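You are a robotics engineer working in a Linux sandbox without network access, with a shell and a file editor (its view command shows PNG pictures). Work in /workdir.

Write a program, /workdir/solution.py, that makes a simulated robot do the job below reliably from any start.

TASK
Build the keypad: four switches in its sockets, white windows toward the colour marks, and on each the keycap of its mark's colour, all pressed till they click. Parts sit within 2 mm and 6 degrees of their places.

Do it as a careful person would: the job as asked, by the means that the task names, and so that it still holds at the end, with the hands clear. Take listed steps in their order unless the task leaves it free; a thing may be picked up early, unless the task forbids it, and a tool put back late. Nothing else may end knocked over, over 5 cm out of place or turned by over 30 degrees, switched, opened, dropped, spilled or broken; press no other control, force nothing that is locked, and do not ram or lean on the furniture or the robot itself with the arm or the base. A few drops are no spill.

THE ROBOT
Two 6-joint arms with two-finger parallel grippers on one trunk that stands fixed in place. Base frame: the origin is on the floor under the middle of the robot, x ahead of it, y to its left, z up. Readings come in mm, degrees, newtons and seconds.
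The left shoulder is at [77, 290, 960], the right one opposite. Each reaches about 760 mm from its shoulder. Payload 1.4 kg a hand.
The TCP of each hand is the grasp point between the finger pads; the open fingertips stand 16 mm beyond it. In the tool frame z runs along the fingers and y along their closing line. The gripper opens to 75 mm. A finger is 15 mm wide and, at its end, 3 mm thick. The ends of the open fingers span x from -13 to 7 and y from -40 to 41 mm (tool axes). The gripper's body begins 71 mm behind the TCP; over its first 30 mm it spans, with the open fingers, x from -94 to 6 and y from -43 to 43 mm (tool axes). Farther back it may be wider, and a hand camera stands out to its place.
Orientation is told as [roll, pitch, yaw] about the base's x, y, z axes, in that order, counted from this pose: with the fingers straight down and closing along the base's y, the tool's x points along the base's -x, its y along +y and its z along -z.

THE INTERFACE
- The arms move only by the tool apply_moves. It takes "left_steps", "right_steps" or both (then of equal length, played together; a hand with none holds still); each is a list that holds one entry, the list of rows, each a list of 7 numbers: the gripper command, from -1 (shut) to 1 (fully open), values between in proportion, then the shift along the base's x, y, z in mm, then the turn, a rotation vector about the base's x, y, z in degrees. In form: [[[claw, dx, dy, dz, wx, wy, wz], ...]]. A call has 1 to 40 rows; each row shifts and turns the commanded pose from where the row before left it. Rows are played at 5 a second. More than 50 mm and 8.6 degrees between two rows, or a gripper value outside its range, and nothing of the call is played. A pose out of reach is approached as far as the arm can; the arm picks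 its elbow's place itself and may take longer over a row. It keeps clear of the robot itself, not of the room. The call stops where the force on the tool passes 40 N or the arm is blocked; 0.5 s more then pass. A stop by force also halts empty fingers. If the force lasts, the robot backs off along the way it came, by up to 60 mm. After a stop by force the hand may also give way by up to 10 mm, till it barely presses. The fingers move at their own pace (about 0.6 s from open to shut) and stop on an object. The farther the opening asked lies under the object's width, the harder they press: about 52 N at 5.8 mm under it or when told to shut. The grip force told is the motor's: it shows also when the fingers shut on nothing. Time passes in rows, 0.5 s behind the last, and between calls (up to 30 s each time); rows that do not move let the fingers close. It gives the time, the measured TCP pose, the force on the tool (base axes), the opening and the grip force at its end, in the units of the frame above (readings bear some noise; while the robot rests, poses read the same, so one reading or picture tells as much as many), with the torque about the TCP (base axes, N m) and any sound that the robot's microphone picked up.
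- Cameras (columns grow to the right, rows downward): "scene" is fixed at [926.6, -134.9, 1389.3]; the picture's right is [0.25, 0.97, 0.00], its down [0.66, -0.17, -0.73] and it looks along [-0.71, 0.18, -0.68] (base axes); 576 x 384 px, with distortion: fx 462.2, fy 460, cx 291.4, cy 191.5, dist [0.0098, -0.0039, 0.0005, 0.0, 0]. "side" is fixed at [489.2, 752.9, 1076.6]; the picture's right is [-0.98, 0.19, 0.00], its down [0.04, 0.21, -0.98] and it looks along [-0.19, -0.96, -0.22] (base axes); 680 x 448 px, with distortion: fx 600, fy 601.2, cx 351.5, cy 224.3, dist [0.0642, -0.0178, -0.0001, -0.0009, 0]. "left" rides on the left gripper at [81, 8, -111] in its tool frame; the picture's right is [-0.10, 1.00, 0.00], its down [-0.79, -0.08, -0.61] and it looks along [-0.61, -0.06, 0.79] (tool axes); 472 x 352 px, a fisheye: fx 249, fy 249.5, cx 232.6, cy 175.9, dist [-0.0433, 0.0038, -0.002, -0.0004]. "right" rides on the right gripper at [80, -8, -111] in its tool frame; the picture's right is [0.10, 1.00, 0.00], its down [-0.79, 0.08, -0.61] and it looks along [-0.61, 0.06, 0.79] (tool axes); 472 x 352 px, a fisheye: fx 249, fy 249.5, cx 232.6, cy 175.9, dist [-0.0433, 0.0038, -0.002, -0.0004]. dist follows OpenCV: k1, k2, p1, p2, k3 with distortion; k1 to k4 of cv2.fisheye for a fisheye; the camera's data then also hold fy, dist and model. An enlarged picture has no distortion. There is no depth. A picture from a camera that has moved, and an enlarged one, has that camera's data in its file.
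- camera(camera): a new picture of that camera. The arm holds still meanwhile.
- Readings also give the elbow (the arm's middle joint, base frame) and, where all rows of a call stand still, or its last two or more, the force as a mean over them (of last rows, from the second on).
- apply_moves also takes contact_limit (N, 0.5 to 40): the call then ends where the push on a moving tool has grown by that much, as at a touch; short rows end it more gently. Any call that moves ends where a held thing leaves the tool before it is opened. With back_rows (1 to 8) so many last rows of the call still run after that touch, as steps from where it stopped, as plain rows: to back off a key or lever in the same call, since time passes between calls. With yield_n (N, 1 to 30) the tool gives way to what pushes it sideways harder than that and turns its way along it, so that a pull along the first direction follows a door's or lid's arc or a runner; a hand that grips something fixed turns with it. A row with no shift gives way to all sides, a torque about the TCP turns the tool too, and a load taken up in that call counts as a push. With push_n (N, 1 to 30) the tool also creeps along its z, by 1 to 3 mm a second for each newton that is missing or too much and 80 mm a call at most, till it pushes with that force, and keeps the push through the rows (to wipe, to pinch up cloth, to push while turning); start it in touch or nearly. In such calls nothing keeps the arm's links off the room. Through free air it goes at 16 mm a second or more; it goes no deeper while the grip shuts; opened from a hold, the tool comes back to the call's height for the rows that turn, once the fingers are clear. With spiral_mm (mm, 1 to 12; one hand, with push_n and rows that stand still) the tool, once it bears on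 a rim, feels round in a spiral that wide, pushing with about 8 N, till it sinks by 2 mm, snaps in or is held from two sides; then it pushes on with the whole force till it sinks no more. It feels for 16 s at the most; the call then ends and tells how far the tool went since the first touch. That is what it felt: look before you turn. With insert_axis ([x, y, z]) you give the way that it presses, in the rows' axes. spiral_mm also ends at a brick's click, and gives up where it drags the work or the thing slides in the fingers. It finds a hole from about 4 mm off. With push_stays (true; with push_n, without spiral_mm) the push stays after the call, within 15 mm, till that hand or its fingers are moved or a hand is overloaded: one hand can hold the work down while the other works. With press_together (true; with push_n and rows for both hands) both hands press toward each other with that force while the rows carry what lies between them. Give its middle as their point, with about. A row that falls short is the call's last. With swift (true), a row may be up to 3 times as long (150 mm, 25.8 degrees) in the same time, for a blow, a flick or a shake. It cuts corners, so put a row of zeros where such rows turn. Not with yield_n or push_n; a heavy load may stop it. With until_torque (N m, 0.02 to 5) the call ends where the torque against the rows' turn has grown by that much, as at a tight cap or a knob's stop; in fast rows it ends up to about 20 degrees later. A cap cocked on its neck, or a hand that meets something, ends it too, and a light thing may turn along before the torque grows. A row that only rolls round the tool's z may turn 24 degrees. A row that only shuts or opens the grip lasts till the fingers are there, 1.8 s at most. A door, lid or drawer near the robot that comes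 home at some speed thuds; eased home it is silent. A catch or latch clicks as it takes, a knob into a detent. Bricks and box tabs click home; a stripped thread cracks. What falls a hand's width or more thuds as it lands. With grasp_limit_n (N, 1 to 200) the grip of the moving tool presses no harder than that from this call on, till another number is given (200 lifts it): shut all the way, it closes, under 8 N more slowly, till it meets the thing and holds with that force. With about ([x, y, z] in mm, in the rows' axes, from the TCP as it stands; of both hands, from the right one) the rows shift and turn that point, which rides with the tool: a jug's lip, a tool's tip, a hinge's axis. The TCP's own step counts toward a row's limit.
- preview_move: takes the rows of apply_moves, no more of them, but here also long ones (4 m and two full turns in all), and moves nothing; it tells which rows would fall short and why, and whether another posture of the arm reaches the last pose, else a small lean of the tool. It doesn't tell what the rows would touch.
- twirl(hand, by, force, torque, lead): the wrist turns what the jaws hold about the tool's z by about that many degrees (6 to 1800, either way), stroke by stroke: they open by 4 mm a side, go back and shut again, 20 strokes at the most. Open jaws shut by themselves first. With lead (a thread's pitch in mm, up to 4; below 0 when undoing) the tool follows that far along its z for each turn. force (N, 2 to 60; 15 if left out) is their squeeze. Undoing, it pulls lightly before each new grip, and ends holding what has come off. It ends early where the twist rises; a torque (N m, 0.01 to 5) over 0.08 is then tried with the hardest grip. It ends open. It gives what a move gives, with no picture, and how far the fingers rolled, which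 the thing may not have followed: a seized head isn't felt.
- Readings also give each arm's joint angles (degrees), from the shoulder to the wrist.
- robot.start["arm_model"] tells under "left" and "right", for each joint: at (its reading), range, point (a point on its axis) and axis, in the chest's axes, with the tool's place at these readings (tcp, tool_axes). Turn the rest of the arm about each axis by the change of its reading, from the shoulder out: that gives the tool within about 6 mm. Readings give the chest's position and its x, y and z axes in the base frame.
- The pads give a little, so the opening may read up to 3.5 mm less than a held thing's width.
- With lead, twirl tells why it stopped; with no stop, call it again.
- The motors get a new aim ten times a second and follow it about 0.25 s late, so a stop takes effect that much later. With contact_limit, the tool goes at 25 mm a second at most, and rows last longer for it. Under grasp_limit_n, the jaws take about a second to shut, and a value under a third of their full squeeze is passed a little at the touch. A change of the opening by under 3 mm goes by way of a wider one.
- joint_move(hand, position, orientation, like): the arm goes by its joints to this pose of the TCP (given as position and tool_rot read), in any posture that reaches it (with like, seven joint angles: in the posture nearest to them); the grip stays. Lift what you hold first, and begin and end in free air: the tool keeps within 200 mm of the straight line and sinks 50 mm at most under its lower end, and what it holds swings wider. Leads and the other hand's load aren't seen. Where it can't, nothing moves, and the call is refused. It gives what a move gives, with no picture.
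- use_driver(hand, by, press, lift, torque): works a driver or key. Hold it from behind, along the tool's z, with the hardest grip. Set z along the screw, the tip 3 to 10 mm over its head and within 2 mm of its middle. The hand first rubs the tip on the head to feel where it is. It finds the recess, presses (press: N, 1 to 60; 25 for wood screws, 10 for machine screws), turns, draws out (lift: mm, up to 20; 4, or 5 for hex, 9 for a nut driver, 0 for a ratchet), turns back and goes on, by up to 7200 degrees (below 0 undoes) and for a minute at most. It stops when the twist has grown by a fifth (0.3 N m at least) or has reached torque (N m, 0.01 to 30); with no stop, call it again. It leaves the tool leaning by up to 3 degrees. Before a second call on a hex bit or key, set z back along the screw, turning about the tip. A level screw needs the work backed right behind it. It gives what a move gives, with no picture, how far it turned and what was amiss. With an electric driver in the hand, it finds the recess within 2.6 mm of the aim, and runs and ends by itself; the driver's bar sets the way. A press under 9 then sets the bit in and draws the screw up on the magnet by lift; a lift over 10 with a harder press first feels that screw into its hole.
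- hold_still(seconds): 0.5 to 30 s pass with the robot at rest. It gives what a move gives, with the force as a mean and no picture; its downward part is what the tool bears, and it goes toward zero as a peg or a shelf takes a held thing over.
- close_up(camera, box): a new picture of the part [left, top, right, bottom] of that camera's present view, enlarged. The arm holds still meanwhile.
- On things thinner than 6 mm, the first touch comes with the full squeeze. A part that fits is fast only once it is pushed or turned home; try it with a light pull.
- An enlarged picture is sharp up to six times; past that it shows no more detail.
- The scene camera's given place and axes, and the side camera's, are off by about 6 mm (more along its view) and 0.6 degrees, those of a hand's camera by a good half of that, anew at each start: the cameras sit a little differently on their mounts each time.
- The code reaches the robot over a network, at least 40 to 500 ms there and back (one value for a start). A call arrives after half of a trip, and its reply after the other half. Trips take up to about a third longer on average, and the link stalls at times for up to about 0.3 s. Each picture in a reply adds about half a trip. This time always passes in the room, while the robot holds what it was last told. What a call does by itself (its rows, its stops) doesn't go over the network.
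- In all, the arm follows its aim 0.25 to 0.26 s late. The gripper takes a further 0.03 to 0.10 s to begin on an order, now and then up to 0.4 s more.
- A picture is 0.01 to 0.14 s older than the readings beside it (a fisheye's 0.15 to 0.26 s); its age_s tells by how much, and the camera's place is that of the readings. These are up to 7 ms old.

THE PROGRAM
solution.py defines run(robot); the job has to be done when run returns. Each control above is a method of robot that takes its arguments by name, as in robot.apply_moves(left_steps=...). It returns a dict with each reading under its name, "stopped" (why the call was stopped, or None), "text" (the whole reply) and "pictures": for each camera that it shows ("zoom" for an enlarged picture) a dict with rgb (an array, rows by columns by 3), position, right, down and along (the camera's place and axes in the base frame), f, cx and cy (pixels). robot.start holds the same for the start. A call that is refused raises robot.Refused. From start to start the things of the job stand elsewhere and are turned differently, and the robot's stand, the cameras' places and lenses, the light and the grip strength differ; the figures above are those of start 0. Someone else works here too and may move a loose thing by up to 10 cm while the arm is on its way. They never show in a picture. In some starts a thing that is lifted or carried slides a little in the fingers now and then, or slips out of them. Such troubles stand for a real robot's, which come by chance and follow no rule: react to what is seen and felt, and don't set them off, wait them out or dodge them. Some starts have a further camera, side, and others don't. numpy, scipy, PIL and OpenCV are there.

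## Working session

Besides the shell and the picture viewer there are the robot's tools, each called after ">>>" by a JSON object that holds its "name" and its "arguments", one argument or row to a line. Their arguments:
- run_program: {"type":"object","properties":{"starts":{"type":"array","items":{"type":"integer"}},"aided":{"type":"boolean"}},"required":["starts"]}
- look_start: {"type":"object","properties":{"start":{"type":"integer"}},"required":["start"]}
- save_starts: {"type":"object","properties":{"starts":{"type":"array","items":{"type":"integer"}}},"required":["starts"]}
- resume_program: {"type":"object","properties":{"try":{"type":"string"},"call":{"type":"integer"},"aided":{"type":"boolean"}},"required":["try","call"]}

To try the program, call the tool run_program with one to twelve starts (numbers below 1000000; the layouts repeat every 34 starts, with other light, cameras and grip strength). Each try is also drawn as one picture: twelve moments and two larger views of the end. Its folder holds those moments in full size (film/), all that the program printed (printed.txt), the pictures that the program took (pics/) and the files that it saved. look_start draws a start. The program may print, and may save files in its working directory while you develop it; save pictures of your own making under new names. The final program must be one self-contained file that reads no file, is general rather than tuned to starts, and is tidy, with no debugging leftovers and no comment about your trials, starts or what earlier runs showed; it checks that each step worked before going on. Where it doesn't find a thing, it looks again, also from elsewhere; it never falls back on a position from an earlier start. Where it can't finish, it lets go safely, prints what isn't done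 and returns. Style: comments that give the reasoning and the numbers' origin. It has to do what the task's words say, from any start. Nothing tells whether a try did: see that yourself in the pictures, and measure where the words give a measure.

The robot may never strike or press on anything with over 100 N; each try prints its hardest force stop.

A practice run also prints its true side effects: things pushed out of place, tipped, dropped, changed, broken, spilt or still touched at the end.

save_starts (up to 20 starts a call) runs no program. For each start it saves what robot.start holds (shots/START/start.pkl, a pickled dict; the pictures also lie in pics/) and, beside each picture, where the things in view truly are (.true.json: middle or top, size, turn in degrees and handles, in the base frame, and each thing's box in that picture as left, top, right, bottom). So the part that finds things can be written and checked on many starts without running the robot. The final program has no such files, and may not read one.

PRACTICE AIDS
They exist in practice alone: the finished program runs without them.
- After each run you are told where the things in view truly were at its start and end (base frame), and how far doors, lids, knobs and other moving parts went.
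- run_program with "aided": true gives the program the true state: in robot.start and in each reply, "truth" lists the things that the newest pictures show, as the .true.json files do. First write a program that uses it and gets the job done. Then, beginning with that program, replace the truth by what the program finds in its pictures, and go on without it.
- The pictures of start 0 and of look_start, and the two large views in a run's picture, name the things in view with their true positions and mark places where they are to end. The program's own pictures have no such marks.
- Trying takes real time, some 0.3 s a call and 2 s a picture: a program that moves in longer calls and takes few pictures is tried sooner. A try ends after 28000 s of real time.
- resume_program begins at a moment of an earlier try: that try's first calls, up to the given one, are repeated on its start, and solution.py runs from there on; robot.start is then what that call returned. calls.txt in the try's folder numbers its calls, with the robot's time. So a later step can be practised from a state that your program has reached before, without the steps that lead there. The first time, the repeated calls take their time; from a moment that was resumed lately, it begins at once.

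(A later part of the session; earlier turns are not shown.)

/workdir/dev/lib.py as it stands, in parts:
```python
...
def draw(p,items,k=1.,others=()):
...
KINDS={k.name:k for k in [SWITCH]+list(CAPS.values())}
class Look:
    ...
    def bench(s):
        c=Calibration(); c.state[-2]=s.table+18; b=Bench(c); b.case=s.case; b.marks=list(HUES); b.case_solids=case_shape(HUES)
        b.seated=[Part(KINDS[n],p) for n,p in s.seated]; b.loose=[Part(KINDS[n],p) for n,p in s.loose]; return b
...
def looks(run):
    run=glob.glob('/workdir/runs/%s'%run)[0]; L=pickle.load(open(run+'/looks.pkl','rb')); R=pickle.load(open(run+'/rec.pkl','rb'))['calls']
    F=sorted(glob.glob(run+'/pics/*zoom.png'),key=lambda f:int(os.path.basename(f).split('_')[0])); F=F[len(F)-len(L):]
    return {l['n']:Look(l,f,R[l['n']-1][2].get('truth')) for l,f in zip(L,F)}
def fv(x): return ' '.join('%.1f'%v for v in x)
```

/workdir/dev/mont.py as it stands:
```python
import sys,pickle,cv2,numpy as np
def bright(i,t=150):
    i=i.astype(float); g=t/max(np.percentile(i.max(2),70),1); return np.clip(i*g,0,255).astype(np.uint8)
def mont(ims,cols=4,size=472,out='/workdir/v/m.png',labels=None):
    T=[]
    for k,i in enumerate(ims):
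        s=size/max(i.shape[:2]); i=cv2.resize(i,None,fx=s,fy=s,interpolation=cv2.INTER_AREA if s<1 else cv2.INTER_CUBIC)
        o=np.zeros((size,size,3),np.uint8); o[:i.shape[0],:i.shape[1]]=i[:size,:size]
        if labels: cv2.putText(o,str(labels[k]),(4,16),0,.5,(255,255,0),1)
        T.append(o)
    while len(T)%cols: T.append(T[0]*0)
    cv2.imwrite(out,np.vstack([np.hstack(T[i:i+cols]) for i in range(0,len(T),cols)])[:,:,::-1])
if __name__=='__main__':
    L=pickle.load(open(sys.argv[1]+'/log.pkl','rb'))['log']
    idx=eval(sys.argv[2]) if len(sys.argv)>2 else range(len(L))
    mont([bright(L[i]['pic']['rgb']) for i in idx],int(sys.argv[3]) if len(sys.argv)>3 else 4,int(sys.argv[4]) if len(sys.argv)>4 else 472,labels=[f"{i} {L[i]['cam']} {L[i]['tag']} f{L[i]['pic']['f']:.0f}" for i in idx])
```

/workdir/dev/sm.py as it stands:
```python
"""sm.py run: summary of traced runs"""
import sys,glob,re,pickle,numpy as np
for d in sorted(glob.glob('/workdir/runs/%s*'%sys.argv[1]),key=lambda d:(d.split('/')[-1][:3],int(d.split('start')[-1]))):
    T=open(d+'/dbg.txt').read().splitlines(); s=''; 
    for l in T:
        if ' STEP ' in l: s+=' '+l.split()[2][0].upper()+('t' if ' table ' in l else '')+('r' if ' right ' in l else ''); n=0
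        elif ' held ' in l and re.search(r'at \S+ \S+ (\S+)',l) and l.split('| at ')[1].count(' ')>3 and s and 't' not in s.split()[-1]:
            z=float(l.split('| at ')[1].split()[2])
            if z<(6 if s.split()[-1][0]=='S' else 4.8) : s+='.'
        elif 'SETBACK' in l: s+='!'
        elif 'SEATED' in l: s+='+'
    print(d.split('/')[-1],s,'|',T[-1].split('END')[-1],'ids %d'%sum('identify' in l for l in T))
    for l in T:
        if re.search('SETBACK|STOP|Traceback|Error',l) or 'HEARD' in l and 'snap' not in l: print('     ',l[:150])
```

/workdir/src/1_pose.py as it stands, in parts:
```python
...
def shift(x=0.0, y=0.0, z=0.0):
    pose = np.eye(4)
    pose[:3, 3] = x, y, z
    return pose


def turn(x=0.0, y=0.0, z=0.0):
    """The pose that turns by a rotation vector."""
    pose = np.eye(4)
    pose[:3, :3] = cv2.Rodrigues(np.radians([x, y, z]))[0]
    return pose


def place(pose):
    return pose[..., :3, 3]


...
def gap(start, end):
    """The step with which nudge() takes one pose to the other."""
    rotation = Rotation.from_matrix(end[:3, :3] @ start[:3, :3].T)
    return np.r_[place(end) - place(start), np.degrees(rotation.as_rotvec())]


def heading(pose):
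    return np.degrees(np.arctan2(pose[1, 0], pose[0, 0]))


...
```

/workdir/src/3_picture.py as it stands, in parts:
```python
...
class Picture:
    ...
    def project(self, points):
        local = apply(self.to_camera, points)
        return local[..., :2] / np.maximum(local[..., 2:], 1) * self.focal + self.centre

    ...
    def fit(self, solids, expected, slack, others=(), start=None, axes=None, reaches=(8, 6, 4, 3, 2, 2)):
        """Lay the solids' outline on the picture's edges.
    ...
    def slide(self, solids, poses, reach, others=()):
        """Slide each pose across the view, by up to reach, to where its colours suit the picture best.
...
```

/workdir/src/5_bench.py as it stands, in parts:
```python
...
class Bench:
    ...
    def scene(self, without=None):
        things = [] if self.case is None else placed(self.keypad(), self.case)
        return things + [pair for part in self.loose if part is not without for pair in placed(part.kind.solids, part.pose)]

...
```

>>> {"name": "run_program", "arguments": {
  "starts": [0,2,5,17,3,4,6,7],
  "aided": true
}}

```text
start 0: the program ran to its end; ended at 1283 s after 650 calls; force stops 0; side effects: none; picture: runs/016_start0/film.png
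truly, at the start (base frame, mm): keypad case middle [431.0, -49.0, 759.0], turned -171.0 degrees; key switch middle [364.0, 72.0, 759.0], turned -176.0 degrees; key switch middle [386.0, 152.0, 759.0], turned -45.0 degrees; key switch middle [312.0, 76.0, 759.0], turned 81.0 degrees; key switch middle [380.0, 22.0, 759.0], turned -78.0 degrees; green keycap middle [542.0, 68.0, 755.0], turned 109.0 degrees; red keycap middle [589.0, 19.0, 755.0], turned -73.0 degrees; blue keycap middle [555.0, -88.0, 755.0], turned 15.0 degrees; yellow keycap middle [492.0, -146.0, 755.0], turned 140.0 degrees; red circuit board middle [484.0, 244.0, 753.0], turned -45.0 degrees; switch holder middle [501.0, -1.0, 754.0], turned -45.0 degrees; antistatic brush middle [546.0, 159.0, 758.0], turned -37.0 degrees; parts tray middle [648.0, 76.0, 758.0], turned -45.0 degrees; test key middle [538.0, 434.0, 768.0], slid to -0.0 (shut 0.0, open 2.0); heat key middle [687.0, 144.0, 770.0], slid to -0.0 (shut 0.0, open 2.0); tweezer leg middle [240.0, 507.0, 755.0], turned to -0.0 degrees (shut 0.0, open 4.0)
truly, at the end (base frame, mm): keypad case middle [432.0, -49.0, 759.0], turned -171.0 degrees; key switch middle [405.0, -61.0, 769.0], turned -171.0 degrees; key switch middle [443.0, -55.0, 769.0], turned -172.0 degrees; key switch middle [424.0, -58.0, 769.0], turned -171.0 degrees; key switch middle [461.0, -52.0, 769.0], turned -171.0 degrees; green keycap middle [461.0, -52.0, 779.0], turned 99.0 degrees; red keycap middle [443.0, -55.0, 779.0], turned -81.0 degrees; blue keycap middle [424.0, -58.0, 779.0], turned 13.0 degrees; yellow keycap middle [405.0, -61.0, 779.0], turned 99.0 degrees; tweezer leg middle [240.0, 507.0, 755.0], turned to -0.0 degrees (shut 0.0, open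 4.0); pair of tweezers middle [234.0, 519.0, 755.0], turned -89.0 degrees; red circuit board middle [484.0, 244.0, 753.0], turned -45.0 degrees; inner frame middle [273.0, 566.0, 757.0], turned -78.0 degrees; test key middle [538.0, 434.0, 768.0], slid to -0.0 (shut 0.0, open 2.0); swivel cap middle [233.0, 586.0, 758.0], turned to -0.0 degrees (shut 0.0, open 360.0); battery tester middle [539.0, 468.0, 759.0], turned -45.0 degrees
truly, parts that move: test key slides from 0 (shut) to 2 (open) mm: -0 at the start, -0 to -0 on the way, -0 at the end; heat key slides from 0 (shut) to 2 (open) mm: -0 at the start, -0 to -0 on the way, -0 at the end; tweezer leg turns from 0 (shut) to 4 (open) degrees: -0 at the start, -0 to -0 on the way, -0 at the end; top pedestal drawer slides from 0 (shut) to 455 (open) mm: 0 at the start, 0 to 0 on the way, 0 at the end; swivel cap turns from 0 (shut) to 360 (open) degrees: -0 at the start, -0 to -0 on the way, -0 at the end
Setback: the switch is not where it was
Setback: no part that is wanted lies within reach
Setback: the red keycap is not where it was
Setback: the red keycap is not where it was
Setback: the red keycap is not where it was
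Setback: the red keycap is not where it was
Setback: the red keycap is not where it was
Setback: the red keycap is not where it was
Setback: the red keycap is not where it was
Setback: the red keycap is not where it was
Setback: the red keycap is not where it was
Setback: the blue keycap is not where it was
Setback: the blue keycap is not where it was
All four switches and keycaps are home.

start 2: the program ran to its end; ended at 946 s after 472 calls; force stops 0; side effects: none; picture: runs/016_start2/film.png
truly, at the start (base frame, mm): keypad case middle [464.0, 18.0, 759.0], turned -37.0 degrees; key switch middle [382.0, 62.0, 759.0], turned -154.0 degrees; key switch middle [632.0, 55.0, 759.0], turned -176.0 degrees; key switch middle [378.0, 200.0, 759.0], turned -86.0 degrees; key switch middle [442.0, 139.0, 758.0], turned -70.0 degrees; green keycap middle [559.0, 111.0, 755.0], turned -135.0 degrees; red keycap middle [376.0, 111.0, 755.0], turned 170.0 degrees; blue keycap middle [303.0, 109.0, 755.0], turned -50.0 degrees; yellow keycap middle [422.0, 213.0, 755.0], turned 175.0 degrees; red circuit board middle [484.0, 315.0, 753.0], turned -45.0 degrees; antistatic brush middle [546.0, 229.0, 758.0], turned -37.0 degrees; switch holder middle [501.0, 69.0, 754.0], turned -45.0 degrees; test key middle [538.0, 504.0, 768.0], slid to -0.0 (shut 0.0, open 2.0); parts tray middle [648.0, 146.0, 758.0], turned -45.0 degrees; tweezer leg middle [240.0, 578.0, 755.0], turned to -0.0 degrees (shut 0.0, open 4.0); pair of tweezers middle [234.0, 589.0, 755.0], turned -89.0 degrees
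truly, at the end (base frame, mm): keypad case middle [465.0, 18.0, 759.0], turned -37.0 degrees; key switch middle [461.0, 30.0, 769.0], turned -37.0 degrees; key switch middle [452.0, 157.0, 758.0], turned 29.0 degrees; key switch middle [446.0, 41.0, 769.0], turned -37.0 degrees; key switch middle [476.0, 18.0, 769.0], turned -37.0 degrees; green keycap middle [559.0, 111.0, 755.0], turned -135.0 degrees; red keycap middle [376.0, 111.0, 755.0], turned 170.0 degrees; blue keycap middle [303.0, 109.0, 755.0], turned -50.0 degrees; yellow keycap middle [422.0, 213.0, 755.0], turned 175.0 degrees; red circuit board middle [484.0, 315.0, 753.0], turned -45.0 degrees; tweezer leg middle [240.0, 578.0, 755.0], turned to -0.0 degrees (shut 0.0, open 4.0); pair of tweezers middle [234.0, 589.0, 755.0], turned -89.0 degrees; antistatic brush middle [546.0, 229.0, 758.0], turned -37.0 degrees; test key middle [538.0, 504.0, 768.0], slid to -0.0 (shut 0.0, open 2.0); switch holder middle [501.0, 69.0, 754.0], turned -45.0 degrees; inner frame middle [273.0, 636.0, 757.0], turned -78.0 degrees
truly, parts that move: test key slides from 0 (shut) to 2 (open) mm: -0 at the start, -0 to -0 on the way, -0 at the end; tweezer leg turns from 0 (shut) to 4 (open) degrees: -0 at the start, -0 to -0 on the way, -0 at the end; heat key slides from 0 (shut) to 2 (open) mm: -0 at the start, -0 to -0 on the way, -0 at the end; top pedestal drawer slides from 0 (shut) to 455 (open) mm: 0 at the start, 0 to 0 on the way, 0 at the end
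Setback: the switch is not where it was
Setback: the switch is not where it was
Setback: the switch is not where it was
Setback: the switch lies otherwise than it did
Setback: the switch lies otherwise than it did
Setback: the switch lies otherwise than it did
Setback: the switch lies otherwise than it did
Setback: the switch lies otherwise than it did
Setback: the switch has shifted in the fingers too far to be seated
Setback: the switch lies otherwise than it did
Setback: the switch is not where it was
Setback: the switch lies otherwise than it did
Setback: the switch is not where it was
Setback: the switch lies otherwise than it did
Setback: the switch is not where it was
Setback: the switch lies otherwise than it did
Setback: the switch is not where it was
Setback: the switch lies otherwise than it did
Setback: the switch is not where it was
Setback: the switch is not where it was
Setback: the switch lies otherwise than it did
Setback: the switch lies otherwise than it did
Setback: the switch lies otherwise than it did
Setback: the switch lies otherwise than it did
Not seated: switch, yellow keycap, blue keycap, red keycap, green keycap

start 5: the program ran to its end; ended at 705 s after 397 calls; force stops 0; side effects: none; picture: runs/016_start5/film.png
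truly, at the start (base frame, mm): keypad case middle [444.0, 7.0, 759.0], turned -104.0 degrees; key switch middle [483.0, 222.0, 759.0], turned 37.0 degrees; key switch middle [565.0, -19.0, 758.0], turned 100.0 degrees; key switch middle [372.0, 155.0, 759.0], turned -155.0 degrees; key switch middle [527.0, -87.0, 759.0], turned -153.0 degrees; green keycap middle [506.0, 82.0, 755.0], turned 157.0 degrees; red keycap middle [472.0, 137.0, 755.0], turned -168.0 degrees; blue keycap middle [397.0, 183.0, 755.0], turned 129.0 degrees; yellow keycap middle [601.0, 90.0, 755.0], turned 86.0 degrees; red circuit board middle [520.0, 280.0, 753.0], turned -45.0 degrees; antistatic brush middle [581.0, 194.0, 758.0], turned -37.0 degrees; switch holder middle [582.0, 16.0, 754.0], turned -61.0 degrees
truly, at the end (base frame, mm): keypad case middle [445.0, 5.0, 759.0], turned -105.0 degrees; key switch middle [454.0, 13.0, 769.0], turned -105.0 degrees; key switch middle [449.0, -6.0, 769.0], turned -105.0 degrees; key switch middle [459.0, 31.0, 769.0], turned -105.0 degrees; key switch middle [444.0, -24.0, 769.0], turned -104.0 degrees; green keycap middle [459.0, 31.0, 779.0], turned 166.0 degrees; red keycap middle [454.0, 13.0, 779.0], turned -105.0 degrees; blue keycap middle [449.0, -6.0, 779.0], turned -105.0 degrees; yellow keycap middle [444.0, -24.0, 779.0], turned -14.0 degrees; pair of tweezers middle [269.0, 554.0, 755.0], turned -89.0 degrees; tweezer leg middle [275.0, 542.0, 755.0], turned to -0.0 degrees (shut 0.0, open 4.0); red circuit board middle [520.0, 280.0, 753.0], turned -45.0 degrees; inner frame middle [308.0, 601.0, 757.0], turned -78.0 degrees; swivel cap middle [269.0, 621.0, 758.0], turned to -0.0 degrees (shut 0.0, open 360.0); test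 key middle [573.0, 469.0, 768.0], slid to -0.0 (shut 0.0, open 2.0); antistatic brush middle [581.0, 194.0, 758.0], turned -37.0 degrees
truly, parts that move: heat key slides from 0 (shut) to 2 (open) mm: -0 at the start, -0 to -0 on the way, -0 at the end; test key slides from 0 (shut) to 2 (open) mm: -0 at the start, -0 to -0 on the way, -0 at the end; top pedestal drawer slides from 0 (shut) to 455 (open) mm: 0 at the start, 0 to 0 on the way, 0 at the end; tweezer leg turns from 0 (shut) to 4 (open) degrees: -0 at the start, -0 to -0 on the way, -0 at the end; swivel cap turns from 0 (shut) to 360 (open) degrees: -0 at the start, -0 to -0 on the way, -0 at the end
All four switches and keycaps are home.

start 17: the program ran to its end; ended at 1761 s after 710 calls; force stops 0; side effects: none; picture: runs/016_start17/film.png
truly, at the start (base frame, mm): keypad case middle [575.0, 37.0, 759.0], turned 72.0 degrees; key switch middle [413.0, -27.0, 759.0], turned -50.0 degrees; key switch middle [509.0, -58.0, 759.0], turned -69.0 degrees; key switch middle [354.0, 8.0, 759.0], turned 34.0 degrees; key switch middle [464.0, 49.0, 759.0], turned -22.0 degrees; green keycap middle [434.0, 83.0, 755.0], turned 166.0 degrees; red keycap middle [320.0, -43.0, 755.0], turned 170.0 degrees; blue keycap middle [277.0, -63.0, 755.0], turned 22.0 degrees; yellow keycap middle [462.0, -107.0, 755.0], turned 55.0 degrees; switch holder middle [423.0, -76.0, 754.0], turned -135.0 degrees; parts tray middle [500.0, -224.0, 758.0], turned -135.0 degrees; antistatic brush middle [583.0, -122.0, 758.0], turned -127.0 degrees; heat key middle [568.0, -262.0, 770.0], slid to -0.0 (shut 0.0, open 2.0)
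truly, at the end (base frame, mm): keypad case middle [574.0, 37.0, 759.0], turned 72.0 degrees; key switch middle [571.0, 48.0, 769.0], turned 72.0 degrees; key switch middle [482.0, -81.0, 758.0], turned -60.0 degrees; key switch middle [559.0, 12.0, 769.0], turned 72.0 degrees; key switch middle [507.0, 39.0, 759.0], turned -15.0 degrees; green keycap middle [434.0, 83.0, 755.0], turned 166.0 degrees; red keycap middle [320.0, -43.0, 755.0], turned 170.0 degrees; blue keycap middle [277.0, -63.0, 755.0], turned 22.0 degrees; yellow keycap middle [462.0, -107.0, 755.0], turned 55.0 degrees; parts tray middle [500.0, -224.0, 758.0], turned -135.0 degrees; heat key middle [568.0, -262.0, 770.0], slid to -0.0 (shut 0.0, open 2.0); switch holder middle [423.0, -76.0, 754.0], turned -135.0 degrees; antistatic brush middle [583.0, -122.0, 758.0], turned -127.0 degrees; screen warmer middle [681.0, -256.0, 761.0], turned -135.0 degrees
truly, parts that move: heat key slides from 0 (shut) to 2 (open) mm: -0 at the start, -0 to -0 on the way, -0 at the end; top pedestal drawer slides from 0 (shut) to 455 (open) mm: 0 at the start, 0 to 0 on the way, 0 at the end
Setback: the switch is not where it was
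Setback: the switch has shifted in the fingers too far to be seated
Setback: the switch is not where it was
Setback: the switch is not where it was
Setback: the switch is not where it was
Setback: the switch is not where it was
Setback: the switch is not where it was
Setback: the switch is not where it was
Setback: the switch is not where it was
Setback: the switch is not where it was
Setback: the switch is not where it was
Setback: the switch is not where it was
Setback: the switch is not where it was
Setback: the switch is not where it was
Setback: the switch is not where it was
Setback: the switch is not where it was
Setback: the switch is not where it was
Setback: the switch does not go in
Setback: the switch is not where it was
Setback: the switch is not where it was
Setback: the switch is not where it was
Setback: the switch is not where it was
Setback: the switch is not where it was
Setback: the switch is not where it was
Not seated: switch, switch, yellow keycap, blue keycap, red keycap, green keycap

start 3: the program ran to its end; ended at 768 s after 448 calls; force stops 0; side effects: none; picture: runs/016_start3/film.png
truly, at the start (base frame, mm): keypad case middle [486.0, -98.0, 759.0], turned -60.0 degrees; key switch middle [406.0, -11.0, 759.0], turned -156.0 degrees; key switch middle [393.0, 53.0, 759.0], turned -83.0 degrees; key switch middle [530.0, 52.0, 759.0], turned 25.0 degrees; key switch middle [585.0, -9.0, 759.0], turned 110.0 degrees; green keycap middle [346.0, 44.0, 755.0], turned 79.0 degrees; red keycap middle [428.0, -39.0, 755.0], turned -49.0 degrees; blue keycap middle [353.0, 129.0, 755.0], turned 85.0 degrees; yellow keycap middle [444.0, 107.0, 755.0], turned -13.0 degrees; switch holder middle [501.0, -1.0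, 754.0], turned -45.0 degrees; red circuit board middle [484.0, 244.0, 753.0], turned -45.0 degrees; antistatic brush middle [546.0, 158.0, 758.0], turned -37.0 degrees; parts tray middle [648.0, 76.0, 758.0], turned -45.0 degrees; heat key middle [687.0, 144.0, 770.0], slid to -0.0 (shut 0.0, open 2.0); screen warmer middle [681.0, 256.0, 761.0], turned -45.0 degrees; test key middle [538.0, 433.0, 768.0], slid to -0.0 (shut 0.0, open 2.0)
truly, at the end (base frame, mm): keypad case middle [488.0, -98.0, 759.0], turned -61.0 degrees; key switch middle [508.0, -120.0, 769.0], turned -61.0 degrees; key switch middle [499.0, -103.0, 769.0], turned -61.0 degrees; key switch middle [480.0, -70.0, 769.0], turned -61.0 degrees; key switch middle [490.0, -86.0, 769.0], turned -61.0 degrees; green keycap middle [480.0, -70.0, 779.0], turned -152.0 degrees; red keycap middle [490.0, -86.0, 779.0], turned 119.0 degrees; blue keycap middle [499.0, -103.0, 779.0], turned 120.0 degrees; yellow keycap middle [508.0, -120.0, 779.0], turned 28.0 degrees; tweezer leg middle [240.0, 507.0, 755.0], turned to -0.0 degrees (shut 0.0, open 4.0); red circuit board middle [484.0, 244.0, 753.0], turned -45.0 degrees; pair of tweezers middle [234.0, 518.0, 755.0], turned -89.0 degrees; inner frame middle [273.0, 566.0, 757.0], turned -78.0 degrees; test key middle [538.0, 433.0, 768.0], slid to -0.0 (shut 0.0, open 2.0); swivel cap middle [233.0, 586.0, 758.0], turned to -0.0 degrees (shut 0.0, open 360.0); battery tester middle [539.0, 468.0, 759.0], turned -45.0 degrees
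truly, parts that move: heat key slides from 0 (shut) to 2 (open) mm: -0 at the start, -0 to -0 on the way, -0 at the end; test key slides from 0 (shut) to 2 (open) mm: -0 at the start, -0 to -0 on the way, -0 at the end; tweezer leg turns from 0 (shut) to 4 (open) degrees: -0 at the start, -0 to -0 on the way, -0 at the end; swivel cap turns from 0 (shut) to 360 (open) degrees: -0 at the start, -0 to -0 on the way, -0 at the end; top pedestal drawer slides from 0 (shut) to 455 (open) mm: 0 at the start, 0 to 0 on the way, 0 at the end
Setback: the switch does not go in
All four switches and keycaps are home.

start 4: the program ran to its end; ended at 1731 s after 839 calls; force stops 0; side effects: none; picture: runs/016_start4/film.png
truly, at the start (base frame, mm): keypad case middle [488.0, 37.0, 759.0], turned -111.0 degrees; key switch middle [409.0, 120.0, 759.0], turned -91.0 degrees; key switch middle [579.0, 186.0, 759.0], turned 110.0 degrees; key switch middle [563.0, 1.0, 759.0], turned 10.0 degrees; key switch middle [605.0, 154.0, 759.0], turned 152.0 degrees; green keycap middle [536.0, 205.0, 755.0], turned -35.0 degrees; red keycap middle [438.0, 209.0, 755.0], turned 146.0 degrees; blue keycap middle [650.0, 104.0, 755.0], turned -24.0 degrees; yellow keycap middle [419.0, 271.0, 755.0], turned 76.0 degrees; red circuit board middle [520.0, 350.0, 753.0], turned -45.0 degrees; switch holder middle [536.0, 105.0, 754.0], turned -45.0 degrees; antistatic brush middle [581.0, 265.0, 758.0], turned -37.0 degrees
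truly, at the end (base frame, mm): keypad case middle [481.0, 28.0, 759.0], turned -114.0 degrees; key switch middle [476.0, -1.0, 769.0], turned -114.0 degrees; key switch middle [491.0, 34.0, 769.0], turned -114.0 degrees; key switch middle [484.0, 16.0, 769.0], turned -114.0 degrees; key switch middle [499.0, 51.0, 769.0], turned -112.0 degrees; green keycap middle [499.0, 51.0, 779.0], turned -24.0 degrees; red keycap middle [491.0, 34.0, 779.0], turned 155.0 degrees; blue keycap middle [484.0, 16.0, 779.0], turned -24.0 degrees; yellow keycap middle [476.0, -1.0, 779.0], turned 65.0 degrees; red circuit board middle [520.0, 350.0, 753.0], turned -45.0 degrees; pair of tweezers middle [269.0, 625.0, 755.0], turned -89.0 degrees; tweezer leg middle [275.0, 613.0, 755.0], turned to -0.0 degrees (shut 0.0, open 4.0); antistatic brush middle [581.0, 265.0, 758.0], turned -37.0 degrees; switch holder middle [536.0, 105.0, 754.0], turned -45.0 degrees; inner frame middle [308.0, 672.0, 757.0], turned -78.0 degrees; test key middle [573.0, 540.0, 768.0], slid to -0.0 (shut 0.0, open 2.0)
truly, parts that move: heat key slides from 0 (shut) to 2 (open) mm: -0 at the start, -0 to -0 on the way, -0 at the end; top pedestal drawer slides from 0 (shut) to 455 (open) mm: 0 at the start, 0 to 0 on the way, 0 at the end; tweezer leg turns from 0 (shut) to 4 (open) degrees: -0 at the start, -0 to -0 on the way, -0 at the end; test key slides from 0 (shut) to 2 (open) mm: -0 at the start, -0 to -0 on the way, -0 at the end; swivel cap turns from 0 (shut) to 360 (open) degrees: -0 at the start, -0 to -0 on the way, -0 at the end
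Setback: the switch has shifted in the fingers too far to be seated
Setback: the switch does not go in
Setback: the switch has shifted in the fingers too far to be seated
Setback: the switch is not where it was
Setback: the switch does not go in
Setback: the switch does not go in
Setback: the switch has shifted in the fingers too far to be seated
Setback: the green keycap is not where it was
All four switches and keycaps are home.

start 6: the program ran to its end; ended at 1308 s after 669 calls; force stops 0; side effects: none; picture: runs/016_start6/film.png
truly, at the start (base frame, mm): keypad case middle [508.0, -58.0, 759.0], turned -127.0 degrees; key switch middle [487.0, 199.0, 759.0], turned -45.0 degrees; key switch middle [393.0, 48.0, 759.0], turned 133.0 degrees; key switch middle [430.0, -12.0, 759.0], turned -82.0 degrees; key switch middle [467.0, 13.0, 759.0], turned 49.0 degrees; green keycap middle [340.0, 111.0, 755.0], turned -119.0 degrees; red keycap middle [438.0, 59.0, 755.0], turned 91.0 degrees; blue keycap middle [516.0, 115.0, 755.0], turned 3.0 degrees; yellow keycap middle [384.0, 132.0, 755.0], turned 101.0 degrees; switch holder middle [501.0, 69.0, 754.0], turned -45.0 degrees; red circuit board middle [484.0, 315.0, 753.0], turned -45.0 degrees; antistatic brush middle [546.0, 229.0, 758.0], turned -37.0 degrees; parts tray middle [648.0, 146.0, 758.0], turned -45.0 degrees; heat key middle [687.0, 214.0, 770.0], slid to -0.0 (shut 0.0, open 2.0)
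truly, at the end (base frame, mm): keypad case middle [509.0, -59.0, 759.0], turned -128.0 degrees; key switch middle [520.0, -56.0, 769.0], turned -128.0 degrees; key switch middle [497.0, -86.0, 769.0], turned -128.0 degrees; key switch middle [509.0, -71.0, 769.0], turned -128.0 degrees; key switch middle [532.0, -41.0, 769.0], turned -129.0 degrees; green keycap middle [532.0, -41.0, 779.0], turned -38.0 degrees; red keycap middle [520.0, -56.0, 779.0], turned 139.0 degrees; blue keycap middle [509.0, -71.0, 779.0], turned -38.0 degrees; yellow keycap middle [497.0, -86.0, 779.0], turned 53.0 degrees; red circuit board middle [484.0, 315.0, 753.0], turned -45.0 degrees; pair of tweezers middle [234.0, 589.0, 755.0], turned -89.0 degrees; tweezer leg middle [240.0, 578.0, 755.0], turned to -0.0 degrees (shut 0.0, open 4.0); antistatic brush middle [546.0, 229.0, 758.0], turned -37.0 degrees; test key middle [538.0, 504.0, 768.0], slid to -0.0 (shut 0.0, open 2.0); inner frame middle [273.0, 636.0, 757.0], turned -78.0 degrees; switch holder middle [501.0, 69.0, 754.0], turned -45.0 degrees
truly, parts that move: heat key slides from 0 (shut) to 2 (open) mm: -0 at the start, -0 to -0 on the way, -0 at the end; test key slides from 0 (shut) to 2 (open) mm: -0 at the start, -0 to -0 on the way, -0 at the end; tweezer leg turns from 0 (shut) to 4 (open) degrees: -0 at the start, -0 to -0 on the way, -0 at the end; top pedestal drawer slides from 0 (shut) to 455 (open) mm: 0 at the start, 0 to 0 on the way, 0 at the end; swivel cap turns from 0 (shut) to 360 (open) degrees: -0 at the start, -0 to -0 on the way, -0 at the end
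Setback: the switch is not where it was
Setback: the switch is not where it was
Setback: the switch is not where it was
Setback: the switch is not where it was
Setback: the switch is not where it was
Setback: the switch is not where it was
Setback: the switch is not where it was
Setback: the switch is not where it was
Setback: the switch is not where it was
Setback: the switch is not where it was
Setback: the switch is not where it was
Setback: the blue keycap is not made out between the fingers
All four switches and keycaps are home.

start 7: the program ran to its end; ended at 702 s after 435 calls; force stops 0; side effects: none; picture: runs/016_start7/film.png
truly, at the start (base frame, mm): keypad case middle [342.0, 40.0, 759.0], turned 41.0 degrees; key switch middle [492.0, 132.0, 759.0], turned 164.0 degrees; key switch middle [534.0, 71.0, 759.0], turned 61.0 degrees; key switch middle [496.0, 58.0, 759.0], turned -121.0 degrees; key switch middle [435.0, 151.0, 759.0], turned -144.0 degrees; green keycap middle [470.0, -103.0, 755.0], turned -100.0 degrees; red keycap middle [463.0, -23.0, 755.0], turned -26.0 degrees; blue keycap middle [411.0, -10.0, 755.0], turned -24.0 degrees; yellow keycap middle [456.0, 99.0, 755.0], turned -52.0 degrees; red circuit board middle [449.0, 279.0, 753.0], turned -45.0 degrees; switch holder middle [465.0, 34.0, 754.0], turned -45.0 degrees; antistatic brush middle [510.0, 194.0, 758.0], turned -37.0 degrees; parts tray middle [613.0, 111.0, 758.0], turned -45.0 degrees; heat key middle [651.0, 179.0, 770.0], slid to -0.0 (shut 0.0, open 2.0); test key middle [503.0, 469.0, 768.0], slid to -0.0 (shut 0.0, open 2.0); screen warmer middle [645.0, 292.0, 761.0], turned -45.0 degrees
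truly, at the end (base frame, mm): keypad case middle [342.0, 42.0, 759.0], turned 40.0 degrees; key switch middle [359.0, 65.0, 769.0], turned 41.0 degrees; key switch middle [316.0, 28.0, 769.0], turned 40.0 degrees; key switch middle [330.0, 41.0, 769.0], turned 41.0 degrees; key switch middle [345.0, 53.0, 769.0], turned 40.0 degrees; green keycap middle [316.0, 28.0, 779.0], turned -141.0 degrees; red keycap middle [330.0, 41.0, 779.0], turned -48.0 degrees; blue keycap middle [345.0, 53.0, 779.0], turned -43.0 degrees; yellow keycap middle [359.0, 65.0, 779.0], turned 41.0 degrees; red circuit board middle [449.0, 279.0, 753.0], turned -45.0 degrees; test key middle [503.0, 469.0, 768.0], slid to -0.0 (shut 0.0, open 2.0); tweezer leg middle [205.0, 542.0, 755.0], turned to -0.0 degrees (shut 0.0, open 4.0); pair of tweezers middle [198.0, 554.0, 755.0], turned -89.0 degrees; antistatic brush middle [510.0, 194.0, 758.0], turned -37.0 degrees; battery tester middle [503.0, 503.0, 759.0], turned -45.0 degrees; inner frame middle [238.0, 601.0, 757.0], turned -78.0 degrees
truly, parts that move: heat key slides from 0 (shut) to 2 (open) mm: -0 at the start, -0 to -0 on the way, -0 at the end; test key slides from 0 (shut) to 2 (open) mm: -0 at the start, -0 to -0 on the way, -0 at the end; top pedestal drawer slides from 0 (shut) to 455 (open) mm: 0 at the start, 0 to 0 on the way, 0 at the end; tweezer leg turns from 0 (shut) to 4 (open) degrees: -0 at the start, -0 to -0 on the way, -0 at the end
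Setback: the switch does not go in
Setback: the switch lies otherwise than it did
Setback: the blue keycap is not where it was
The blue keycap clicked, but is not seen to sit right.
All four switches and keycaps are home.
```

```bash
cd /workdir/dev; python3 sm.py 016
```

```text
016_start0  Sr! S.+ S.+! St Sr.+ St St Sr..+ G.+ R! Yr.+ R! R! R! R! R! R! R! R! Rr..+ B! B! Br.+ |  [] cpu 147 real 1006 ids 53
      [63] SETBACK the switch is not where it was 0.00
      [133] SETBACK no part that is wanted lies within reach 0.94
      [354] SETBACK the red keycap is not where it was 0.18
      [410] SETBACK the red keycap is not where it was 0.02
      [427] SETBACK the red keycap is not where it was 0.01
      [444] SETBACK the red keycap is not where it was 0.11
      [461] SETBACK the red keycap is not where it was 0.14
      [478] SETBACK the red keycap is not where it was 0.10
      [498] SETBACK the red keycap is not where it was 0.04
      [515] SETBACK the red keycap is not where it was 0.13
      [532] SETBACK the red keycap is not where it was 0.16
      [560] HEARD pop
      [584] SETBACK the blue keycap is not where it was 0.14
      [601] SETBACK the blue keycap is not where it was 0.15
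016_start2  S.+ S! S! Sr.+ St! St St! St! St! St! St! St S! S.+ St St! St St! St! St! St! St! St! St! St! St! St! St! St! St St! St! |  ['switch', 'yellow keycap', 'blue keycap', 'red keycap', 'green keycap'] cpu 147 real 819 ids 43
      [94] SETBACK the switch is not where it was 0.49
      [104] SETBACK the switch is not where it was 0.35
      [155] SETBACK the switch is not where it was 0.09
      [186] SETBACK the switch lies otherwise than it did 0.89
      [190] SETBACK the switch lies otherwise than it did 0.93
      [194] SETBACK the switch lies otherwise than it did 0.67
      [198] SETBACK the switch lies otherwise than it did 0.90
      [202] SETBACK the switch lies otherwise than it did 0.91
      [240] SETBACK the switch has shifted in the fingers too far to be seated 0.83
      [311] SETBACK the switch lies otherwise than it did 0.77
      [341] SETBACK the switch is not where it was 0.10
      [350] SETBACK the switch lies otherwise than it did 0.71
      [358] SETBACK the switch is not where it was 0.20
      [367] SETBACK the switch lies otherwise than it did 0.86
      [375] SETBACK the switch is not where it was 0.23
      [384] SETBACK the switch lies otherwise than it did 0.85
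      [392] SETBACK the switch is not where it was 0.23
      [401] SETBACK the switch lies otherwise than it did 0.84
      [409] SETBACK the switch is not where it was 0.19
      [422] SETBACK the switch is not where it was 0.19
      [431] SETBACK the switch lies otherwise than it did 0.84
      [435] SETBACK the switch lies otherwise than it did 0.47
      [466] SETBACK the switch lies otherwise than it did 0.55
      [470] SETBACK the switch lies otherwise than it did 0.79
016_start3 ! Sr.......! Sr.+ Sr..+ S....+ Str Sr.+ Yr.+ Rr.+ Br.+ Gr.+ |  [] cpu 71 real 728 ids 13
      [21] SETBACK the case is not where it was 0.53
      [119] SETBACK the switch does not go in 0.63
016_start4  Sr! Sr.+ St Sr.......! Sr! Sr.+ St Sr.+ St Sr! Sr.......! Sr.......! Sr! Sr.+ Rr.+ Yt Yr.+ Gt Gr! Gr.+ Bt Br.+ |  [] cpu 138 real 1340 ids 31
      [89] SETBACK the switch has shifted in the fingers too far to be seated 0.61
      [203] SETBACK the switch does not go in 0.69
      [228] SETBACK the switch has shifted in the fingers too far to be seated 0.73
      [371] SETBACK the switch is not where it was 0.28
      [420] SETBACK the switch does not go in 0.32
      [476] SETBACK the switch does not go in 0.64
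      [501] SETBACK the switch has shifted in the fingers too far to be seated 0.75
      [610] HEARD pop
      [719] SETBACK the green keycap is not where it was 0.10
016_start5  S.+ S.+ Sr.+ St St S.+ G.+ R.+ B..+ Y.+ |  [] cpu 78 real 671 ids 18
016_start6  Sr! Sr.+ Sr.+ St Sr! Sr! Sr! Sr! Sr! Sr! Sr! Sr! Sr! Sr! St Sr.+ St Sr....+ Rr.+ Yr.+ Gr.+ Bt Br.! Br.+ |  [] cpu 123 real 1017 ids 33
      [71] SETBACK the switch is not where it was 0.00
      [181] SETBACK the switch is not where it was 0.35
      [198] SETBACK the switch is not where it was 0.18
      [215] SETBACK the switch is not where it was 0.19
      [232] SETBACK the switch is not where it was 0.18
      [247] SETBACK the switch is not where it was 0.20
      [264] SETBACK the switch is not where it was 0.20
      [279] SETBACK the switch is not where it was 0.21
      [296] SETBACK the switch is not where it was 0.22
      [311] SETBACK the switch is not where it was 0.20
      [328] SETBACK the switch is not where it was 0.35
      [609] SETBACK the blue keycap is not made out between the fingers 0.32
016_start7  S.+ S..+ S.......! S.+ S! S..+ Y.+ B! Br.+ Rr.+ Gr..+ |  [] cpu 97 real 730 ids 22
      [182] SETBACK the switch does not go in 0.92
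      [231] SETBACK the switch lies otherwise than it did 0.81
      [313] SETBACK the blue keycap is not where it was 0.00
      [376] HEARD pop
016_start17  Sr..+ Sr! Sr!! Sr! Sr! Sr! Sr! Sr! Sr! Sr! Sr! Sr! Sr! Sr! Sr! Sr! Str Sr! Sr.......! Sr.+ Str St Sr! Sr! Sr! Sr! Sr! Sr! |  ['switch', 'switch', 'yellow keycap', 'blue keycap', 'red keycap', 'green keycap'] cpu 376 real 1427 ids 136
      [107] SETBACK the switch is not where it was 0.12
      [139] SETBACK the switch has shifted in the fingers too far to be seated 0.23
      [153] SETBACK the switch is not where it was 0.32
      [166] SETBACK the switch is not where it was 0.44
      [179] SETBACK the switch is not where it was 0.29
      [196] SETBACK the switch is not where it was 0.18
      [221] SETBACK the switch is not where it was 0.19
      [236] SETBACK the switch is not where it was 0.20
      [261] SETBACK the switch is not where it was 0.25
      [276] SETBACK the switch is not where it was 0.15
      [303] SETBACK the switch is not where it was 0.39
      [329] SETBACK the switch is not where it was 0.24
      [342] SETBACK the switch is not where it was 0.24
      [357] SETBACK the switch is not where it was 0.41
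      [382] SETBACK the switch is not where it was 0.18
      [399] SETBACK the switch is not where it was 0.17
      [452] SETBACK the switch is not where it was 0.46
      [518] SETBACK the switch does not go in 0.33
      [627] SETBACK the switch is not where it was 0.27
      [644] SETBACK the switch is not where it was 0.40
      [661] SETBACK the switch is not where it was 0.30
      [676] SETBACK the switch is not where it was 0.25
      [691] SETBACK the switch is not where it was 0.27
      [708] SETBACK the switch is not where it was 0.39
```

```bash
cd /workdir/dev; cat > ov.py <<'E'
"""ov.py [cN] [sN] run:pat,pat ... : montage of overlays"""
import sys,glob,cv2,os
from mont import mont
a=sys.argv[1:]; cols=5; size=360
if a[0].startswith('c'): cols=int(a[0][1:]); a=a[1:]
if a[0].startswith('s'): size=int(a[0][1:]); a=a[1:]
F=[]
for x in a:
    r,ps=x.split(':'); r=r.replace('/','_start')
    for p in ps.split(','):
        n=p.rstrip('abcdefghijklmnopqrstuvwxyz'); F+=sorted(glob.glob('/workdir/runs/%s/o%s_%s*.jpg'%(r,n.zfill(3),p[len(n):])))
mont([cv2.imread(f)[:,:,::-1] for f in F],min(cols,len(F)),size,labels=[f.split('start')[-1].replace('/o',':')[:-4] for f in F])
E
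python3 ov.py c5 s320 016/0:354f,410f,584f 016/6:181f,198f 016/17:107f,153f,166f,179f,627f 016/2:94f,104f,155f 016/4:371f,719f; grep -A8 "^\[3[45]" ../runs/016_start0/dbg.txt | sed -n '4,16p' | cut -c1-120; grep -E "^\[1(7|8|9)" ../runs/016_start6/dbg.txt | cut -c1-120
```

```text
[346] STEP red keycap (583 8 752.4 h17 t0) left pitch 40>40 key2 (441 -57 773.3 h99 t0) cost 6.7 t628
[350]  part 0.94 4.8 4.8 -3.1 -1.5 -0.7 -1.1 | miss 5.8 5.4 -32.5
[352]  part 0.91 0.7 2.5 0.3 -0.0 0.1 -0.4 | miss 0.9 3.4 -13.3
[354] identify red keycap 588.6 15.7 False 0.18
[354] SETBACK the red keycap is not where it was 0.18
[361] identify red keycap 582.0 10.0 (587 13 747.2 h16 t1) 1.00
[361] STEP yellow keycap (491 -155 748.9 h49 t0) right pitch 25>25 key0 (404 -63 773.3 h9 t0) cost 8.0 t662
[365]  part 0.91 -0.5 4.2 -1.6 0.3 -0.5 0.2 | miss -1.1 4.4 -32.5
[367]  part 0.88 -0.8 1.6 -0.0 -0.1 -0.1 0.1 | miss -1.8 1.4 -13.4
[369]  part 0.91 0.4 0.1 0.4 0.0 -0.2 0.0 | miss -0.4 -0.9 -0.1
[370]  grip 16.8
[372]  held 0.79 0.2 0.0 0.0 -0.8 -0.3 0.8 | at  F-2
[375] case right 0.86 -0.4 -2.1 -0.5 -0.1 0.1 -0.5
[171]  part 0.85 0.2 -0.3 0.9 -0.2 -0.3 -0.1 | miss 0.3 -0.2 -24.0
[171] STEP switch (421 79 749.7 h105 t0) right pitch 20>20 key2 (536 -57 758.3 h54 t0) cost 1.5 t280
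[177]  part 0.91 1.4 3.4 -2.3 0.4 0.1 0.5 | miss 0.8 3.3 -33.2
[179]  part 0.81 -0.6 -0.0 0.2 -0.1 -0.1 0.1 | miss -0.5 -0.1 -14.5
[181] identify switch 421.6 82.5 False 0.35
[181] SETBACK the switch is not where it was 0.35
[188] identify switch 426.0 82.0 (427 77 746.0 h105 t2) 1.00
[188] STEP switch (427 77 746.0 h105 t2) right pitch 18>20 key2 (536 -57 758.3 h54 t0) cost 2.5 t357
[194]  part 0.91 -5.4 5.3 1.0 1.4 1.7 0.7 | miss -6.3 4.2 -28.9
[196]  part 0.83 0.0 -0.5 0.4 -0.1 -0.0 0.1 | miss 0.0 -0.6 -14.2
[198] identify switch 421.8 82.0 False 0.18
[198] SETBACK the switch is not where it was 0.18
```

View /workdir/v/m.png

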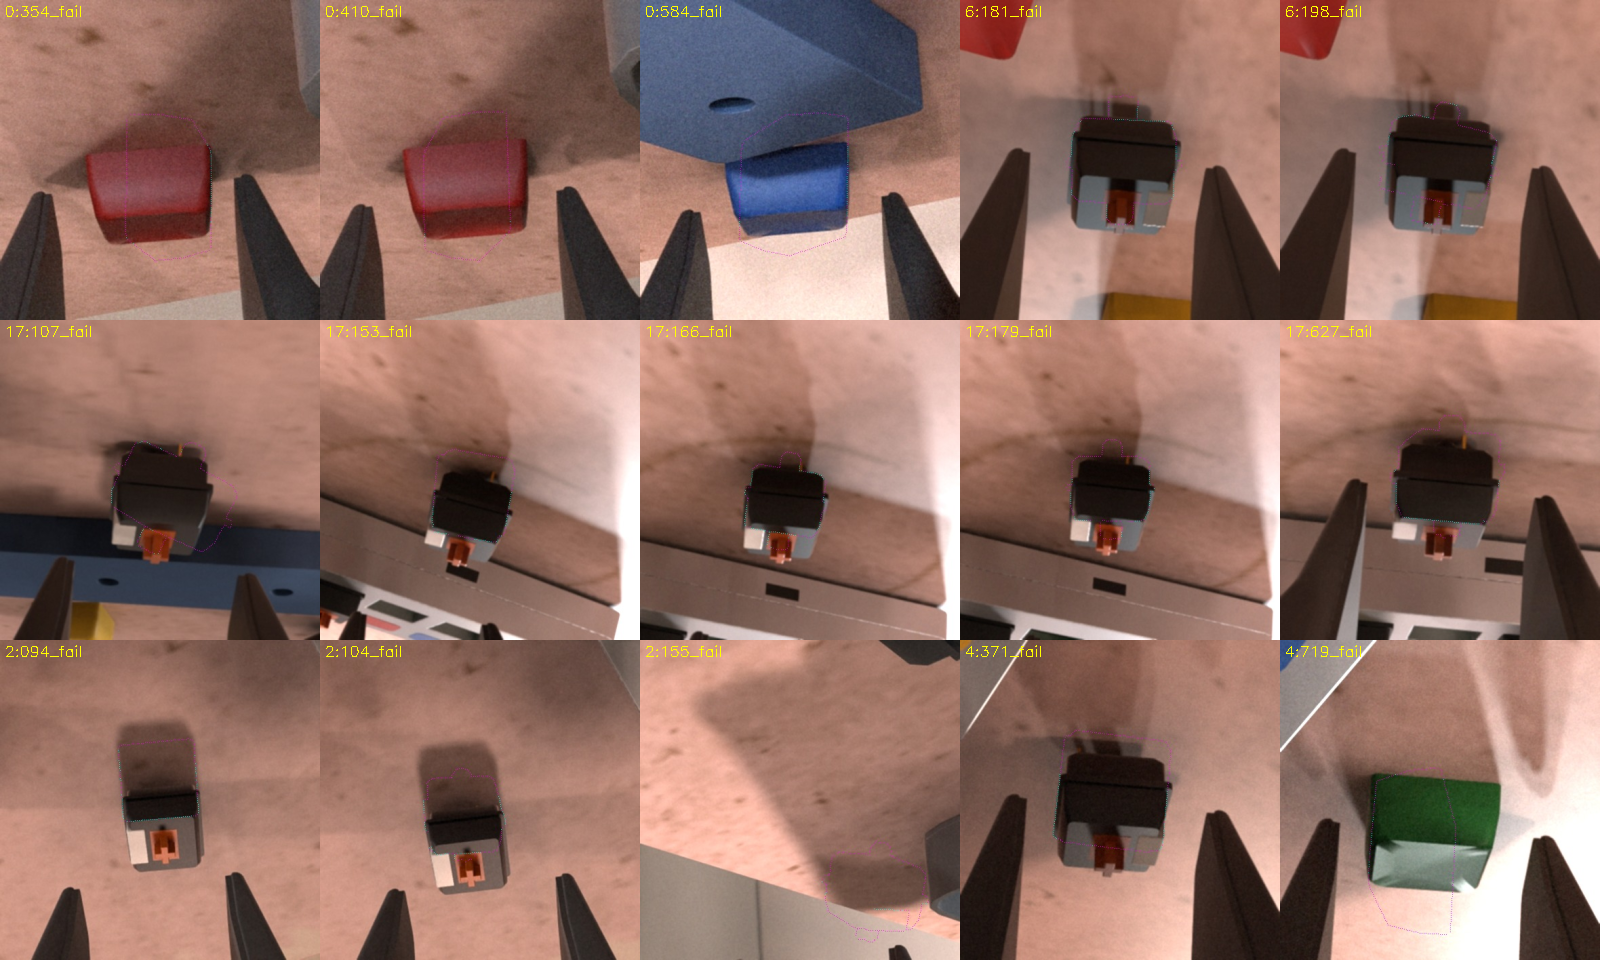

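```bash
cd /workdir/dev; cat > t.py <<'E'
from lib import *
ims=[];lab=[]
for run,ns in (('0',(354,584)),('6',(181,)),('17',(107,153,627)),('2',(94,)),('4',(371,719))):
    L=looks('016_start'+run)
    for n in ns:
        l=L[n]; p=l.pic; k=KINDS[l.part[0]]; b=l.bench(); b.loose=[q for q in b.loose if norm(place(q.pose)-place(l.part[1]))>1]; oth=b.scene()
        e=shift(*place(l.part[1]))@turn(z=heading(l.part[1])); sc,st=p.slide(k.solids,[e],14,oth)[0]
        f=max([p.fit(k.solids,e,[8,8,2,.6,.6,4],oth,s) for s in (e,st)],key=lambda f:f.share); print(run,n,'%.2f %.2f'%(f.share,sc),fv(gap(e,st)[:3]),'|',fv(gap(e,f.pose)),p.tint,l.tint)
        c=p.project([place(f.pose)+[0,0,3]])[0].astype(int); im=draw(p,[(k.solids,f.pose)],2,oth)
        im=np.pad(im,((300,300),(300,300),(0,0)))[c[1]*2+100:c[1]*2+500,c[0]*2+100:c[0]*2+500]; ims.append((255*(im/255)**.7).astype(np.uint8)); lab.append(f'{run}:{n} {f.share:.2f}')
mont(ims,5,380,labels=lab)
E
python3 t.py
```

```text
0 354 0.63 -0.31 0.0 0.0 0.0 | 0.0 -0.8 -0.1 -0.4 -0.3 0.4 [ 0.28 -0.16] [ 0.28 -0.16]
0 584 0.65 0.69 -0.6 0.2 -3.4 | -0.2 -0.6 -0.9 -0.8 -0.1 -0.7 [ 0.27 -0.18] [ 0.28 -0.16]
6 181 0.59 0.33 -0.4 -1.1 -1.4 | -0.6 -0.2 -0.3 0.1 -0.2 0.0 [ 0.2 -0.1] [ 0.25 -0.15]
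17 107 0.59 0.81 -0.2 -0.4 0.5 | 0.3 -0.7 0.3 0.3 0.2 -0.0 [ 0.22 -0.13] [ 0.2  -0.12]
17 153 0.60 0.39 0.0 1.3 0.1 | 0.1 1.2 1.3 0.2 0.3 -2.3 [ 0.22 -0.15] [ 0.2  -0.12]
17 627 0.54 0.47 -0.2 -0.8 -0.4 | 1.3 -1.0 -0.1 0.3 0.3 0.0 [ 0.23 -0.16] [ 0.2  -0.12]
2 94 0.47 0.09 0.4 -2.1 0.3 | 1.1 -2.0 2.6 -0.3 -0.1 0.0 [ 0.19 -0.1 ] [ 0.21 -0.11]
4 371 0.59 0.40 0.6 -0.6 -1.3 | 0.1 0.5 -0.3 -0.1 -0.3 -0.1 [ 0.15 -0.07] [ 0.24 -0.12]
4 719 0.64 0.04 0.5 0.0 0.0 | 0.2 1.1 -0.6 0.5 0.2 0.5 [ 0.23 -0.11] [ 0.24 -0.12]
```

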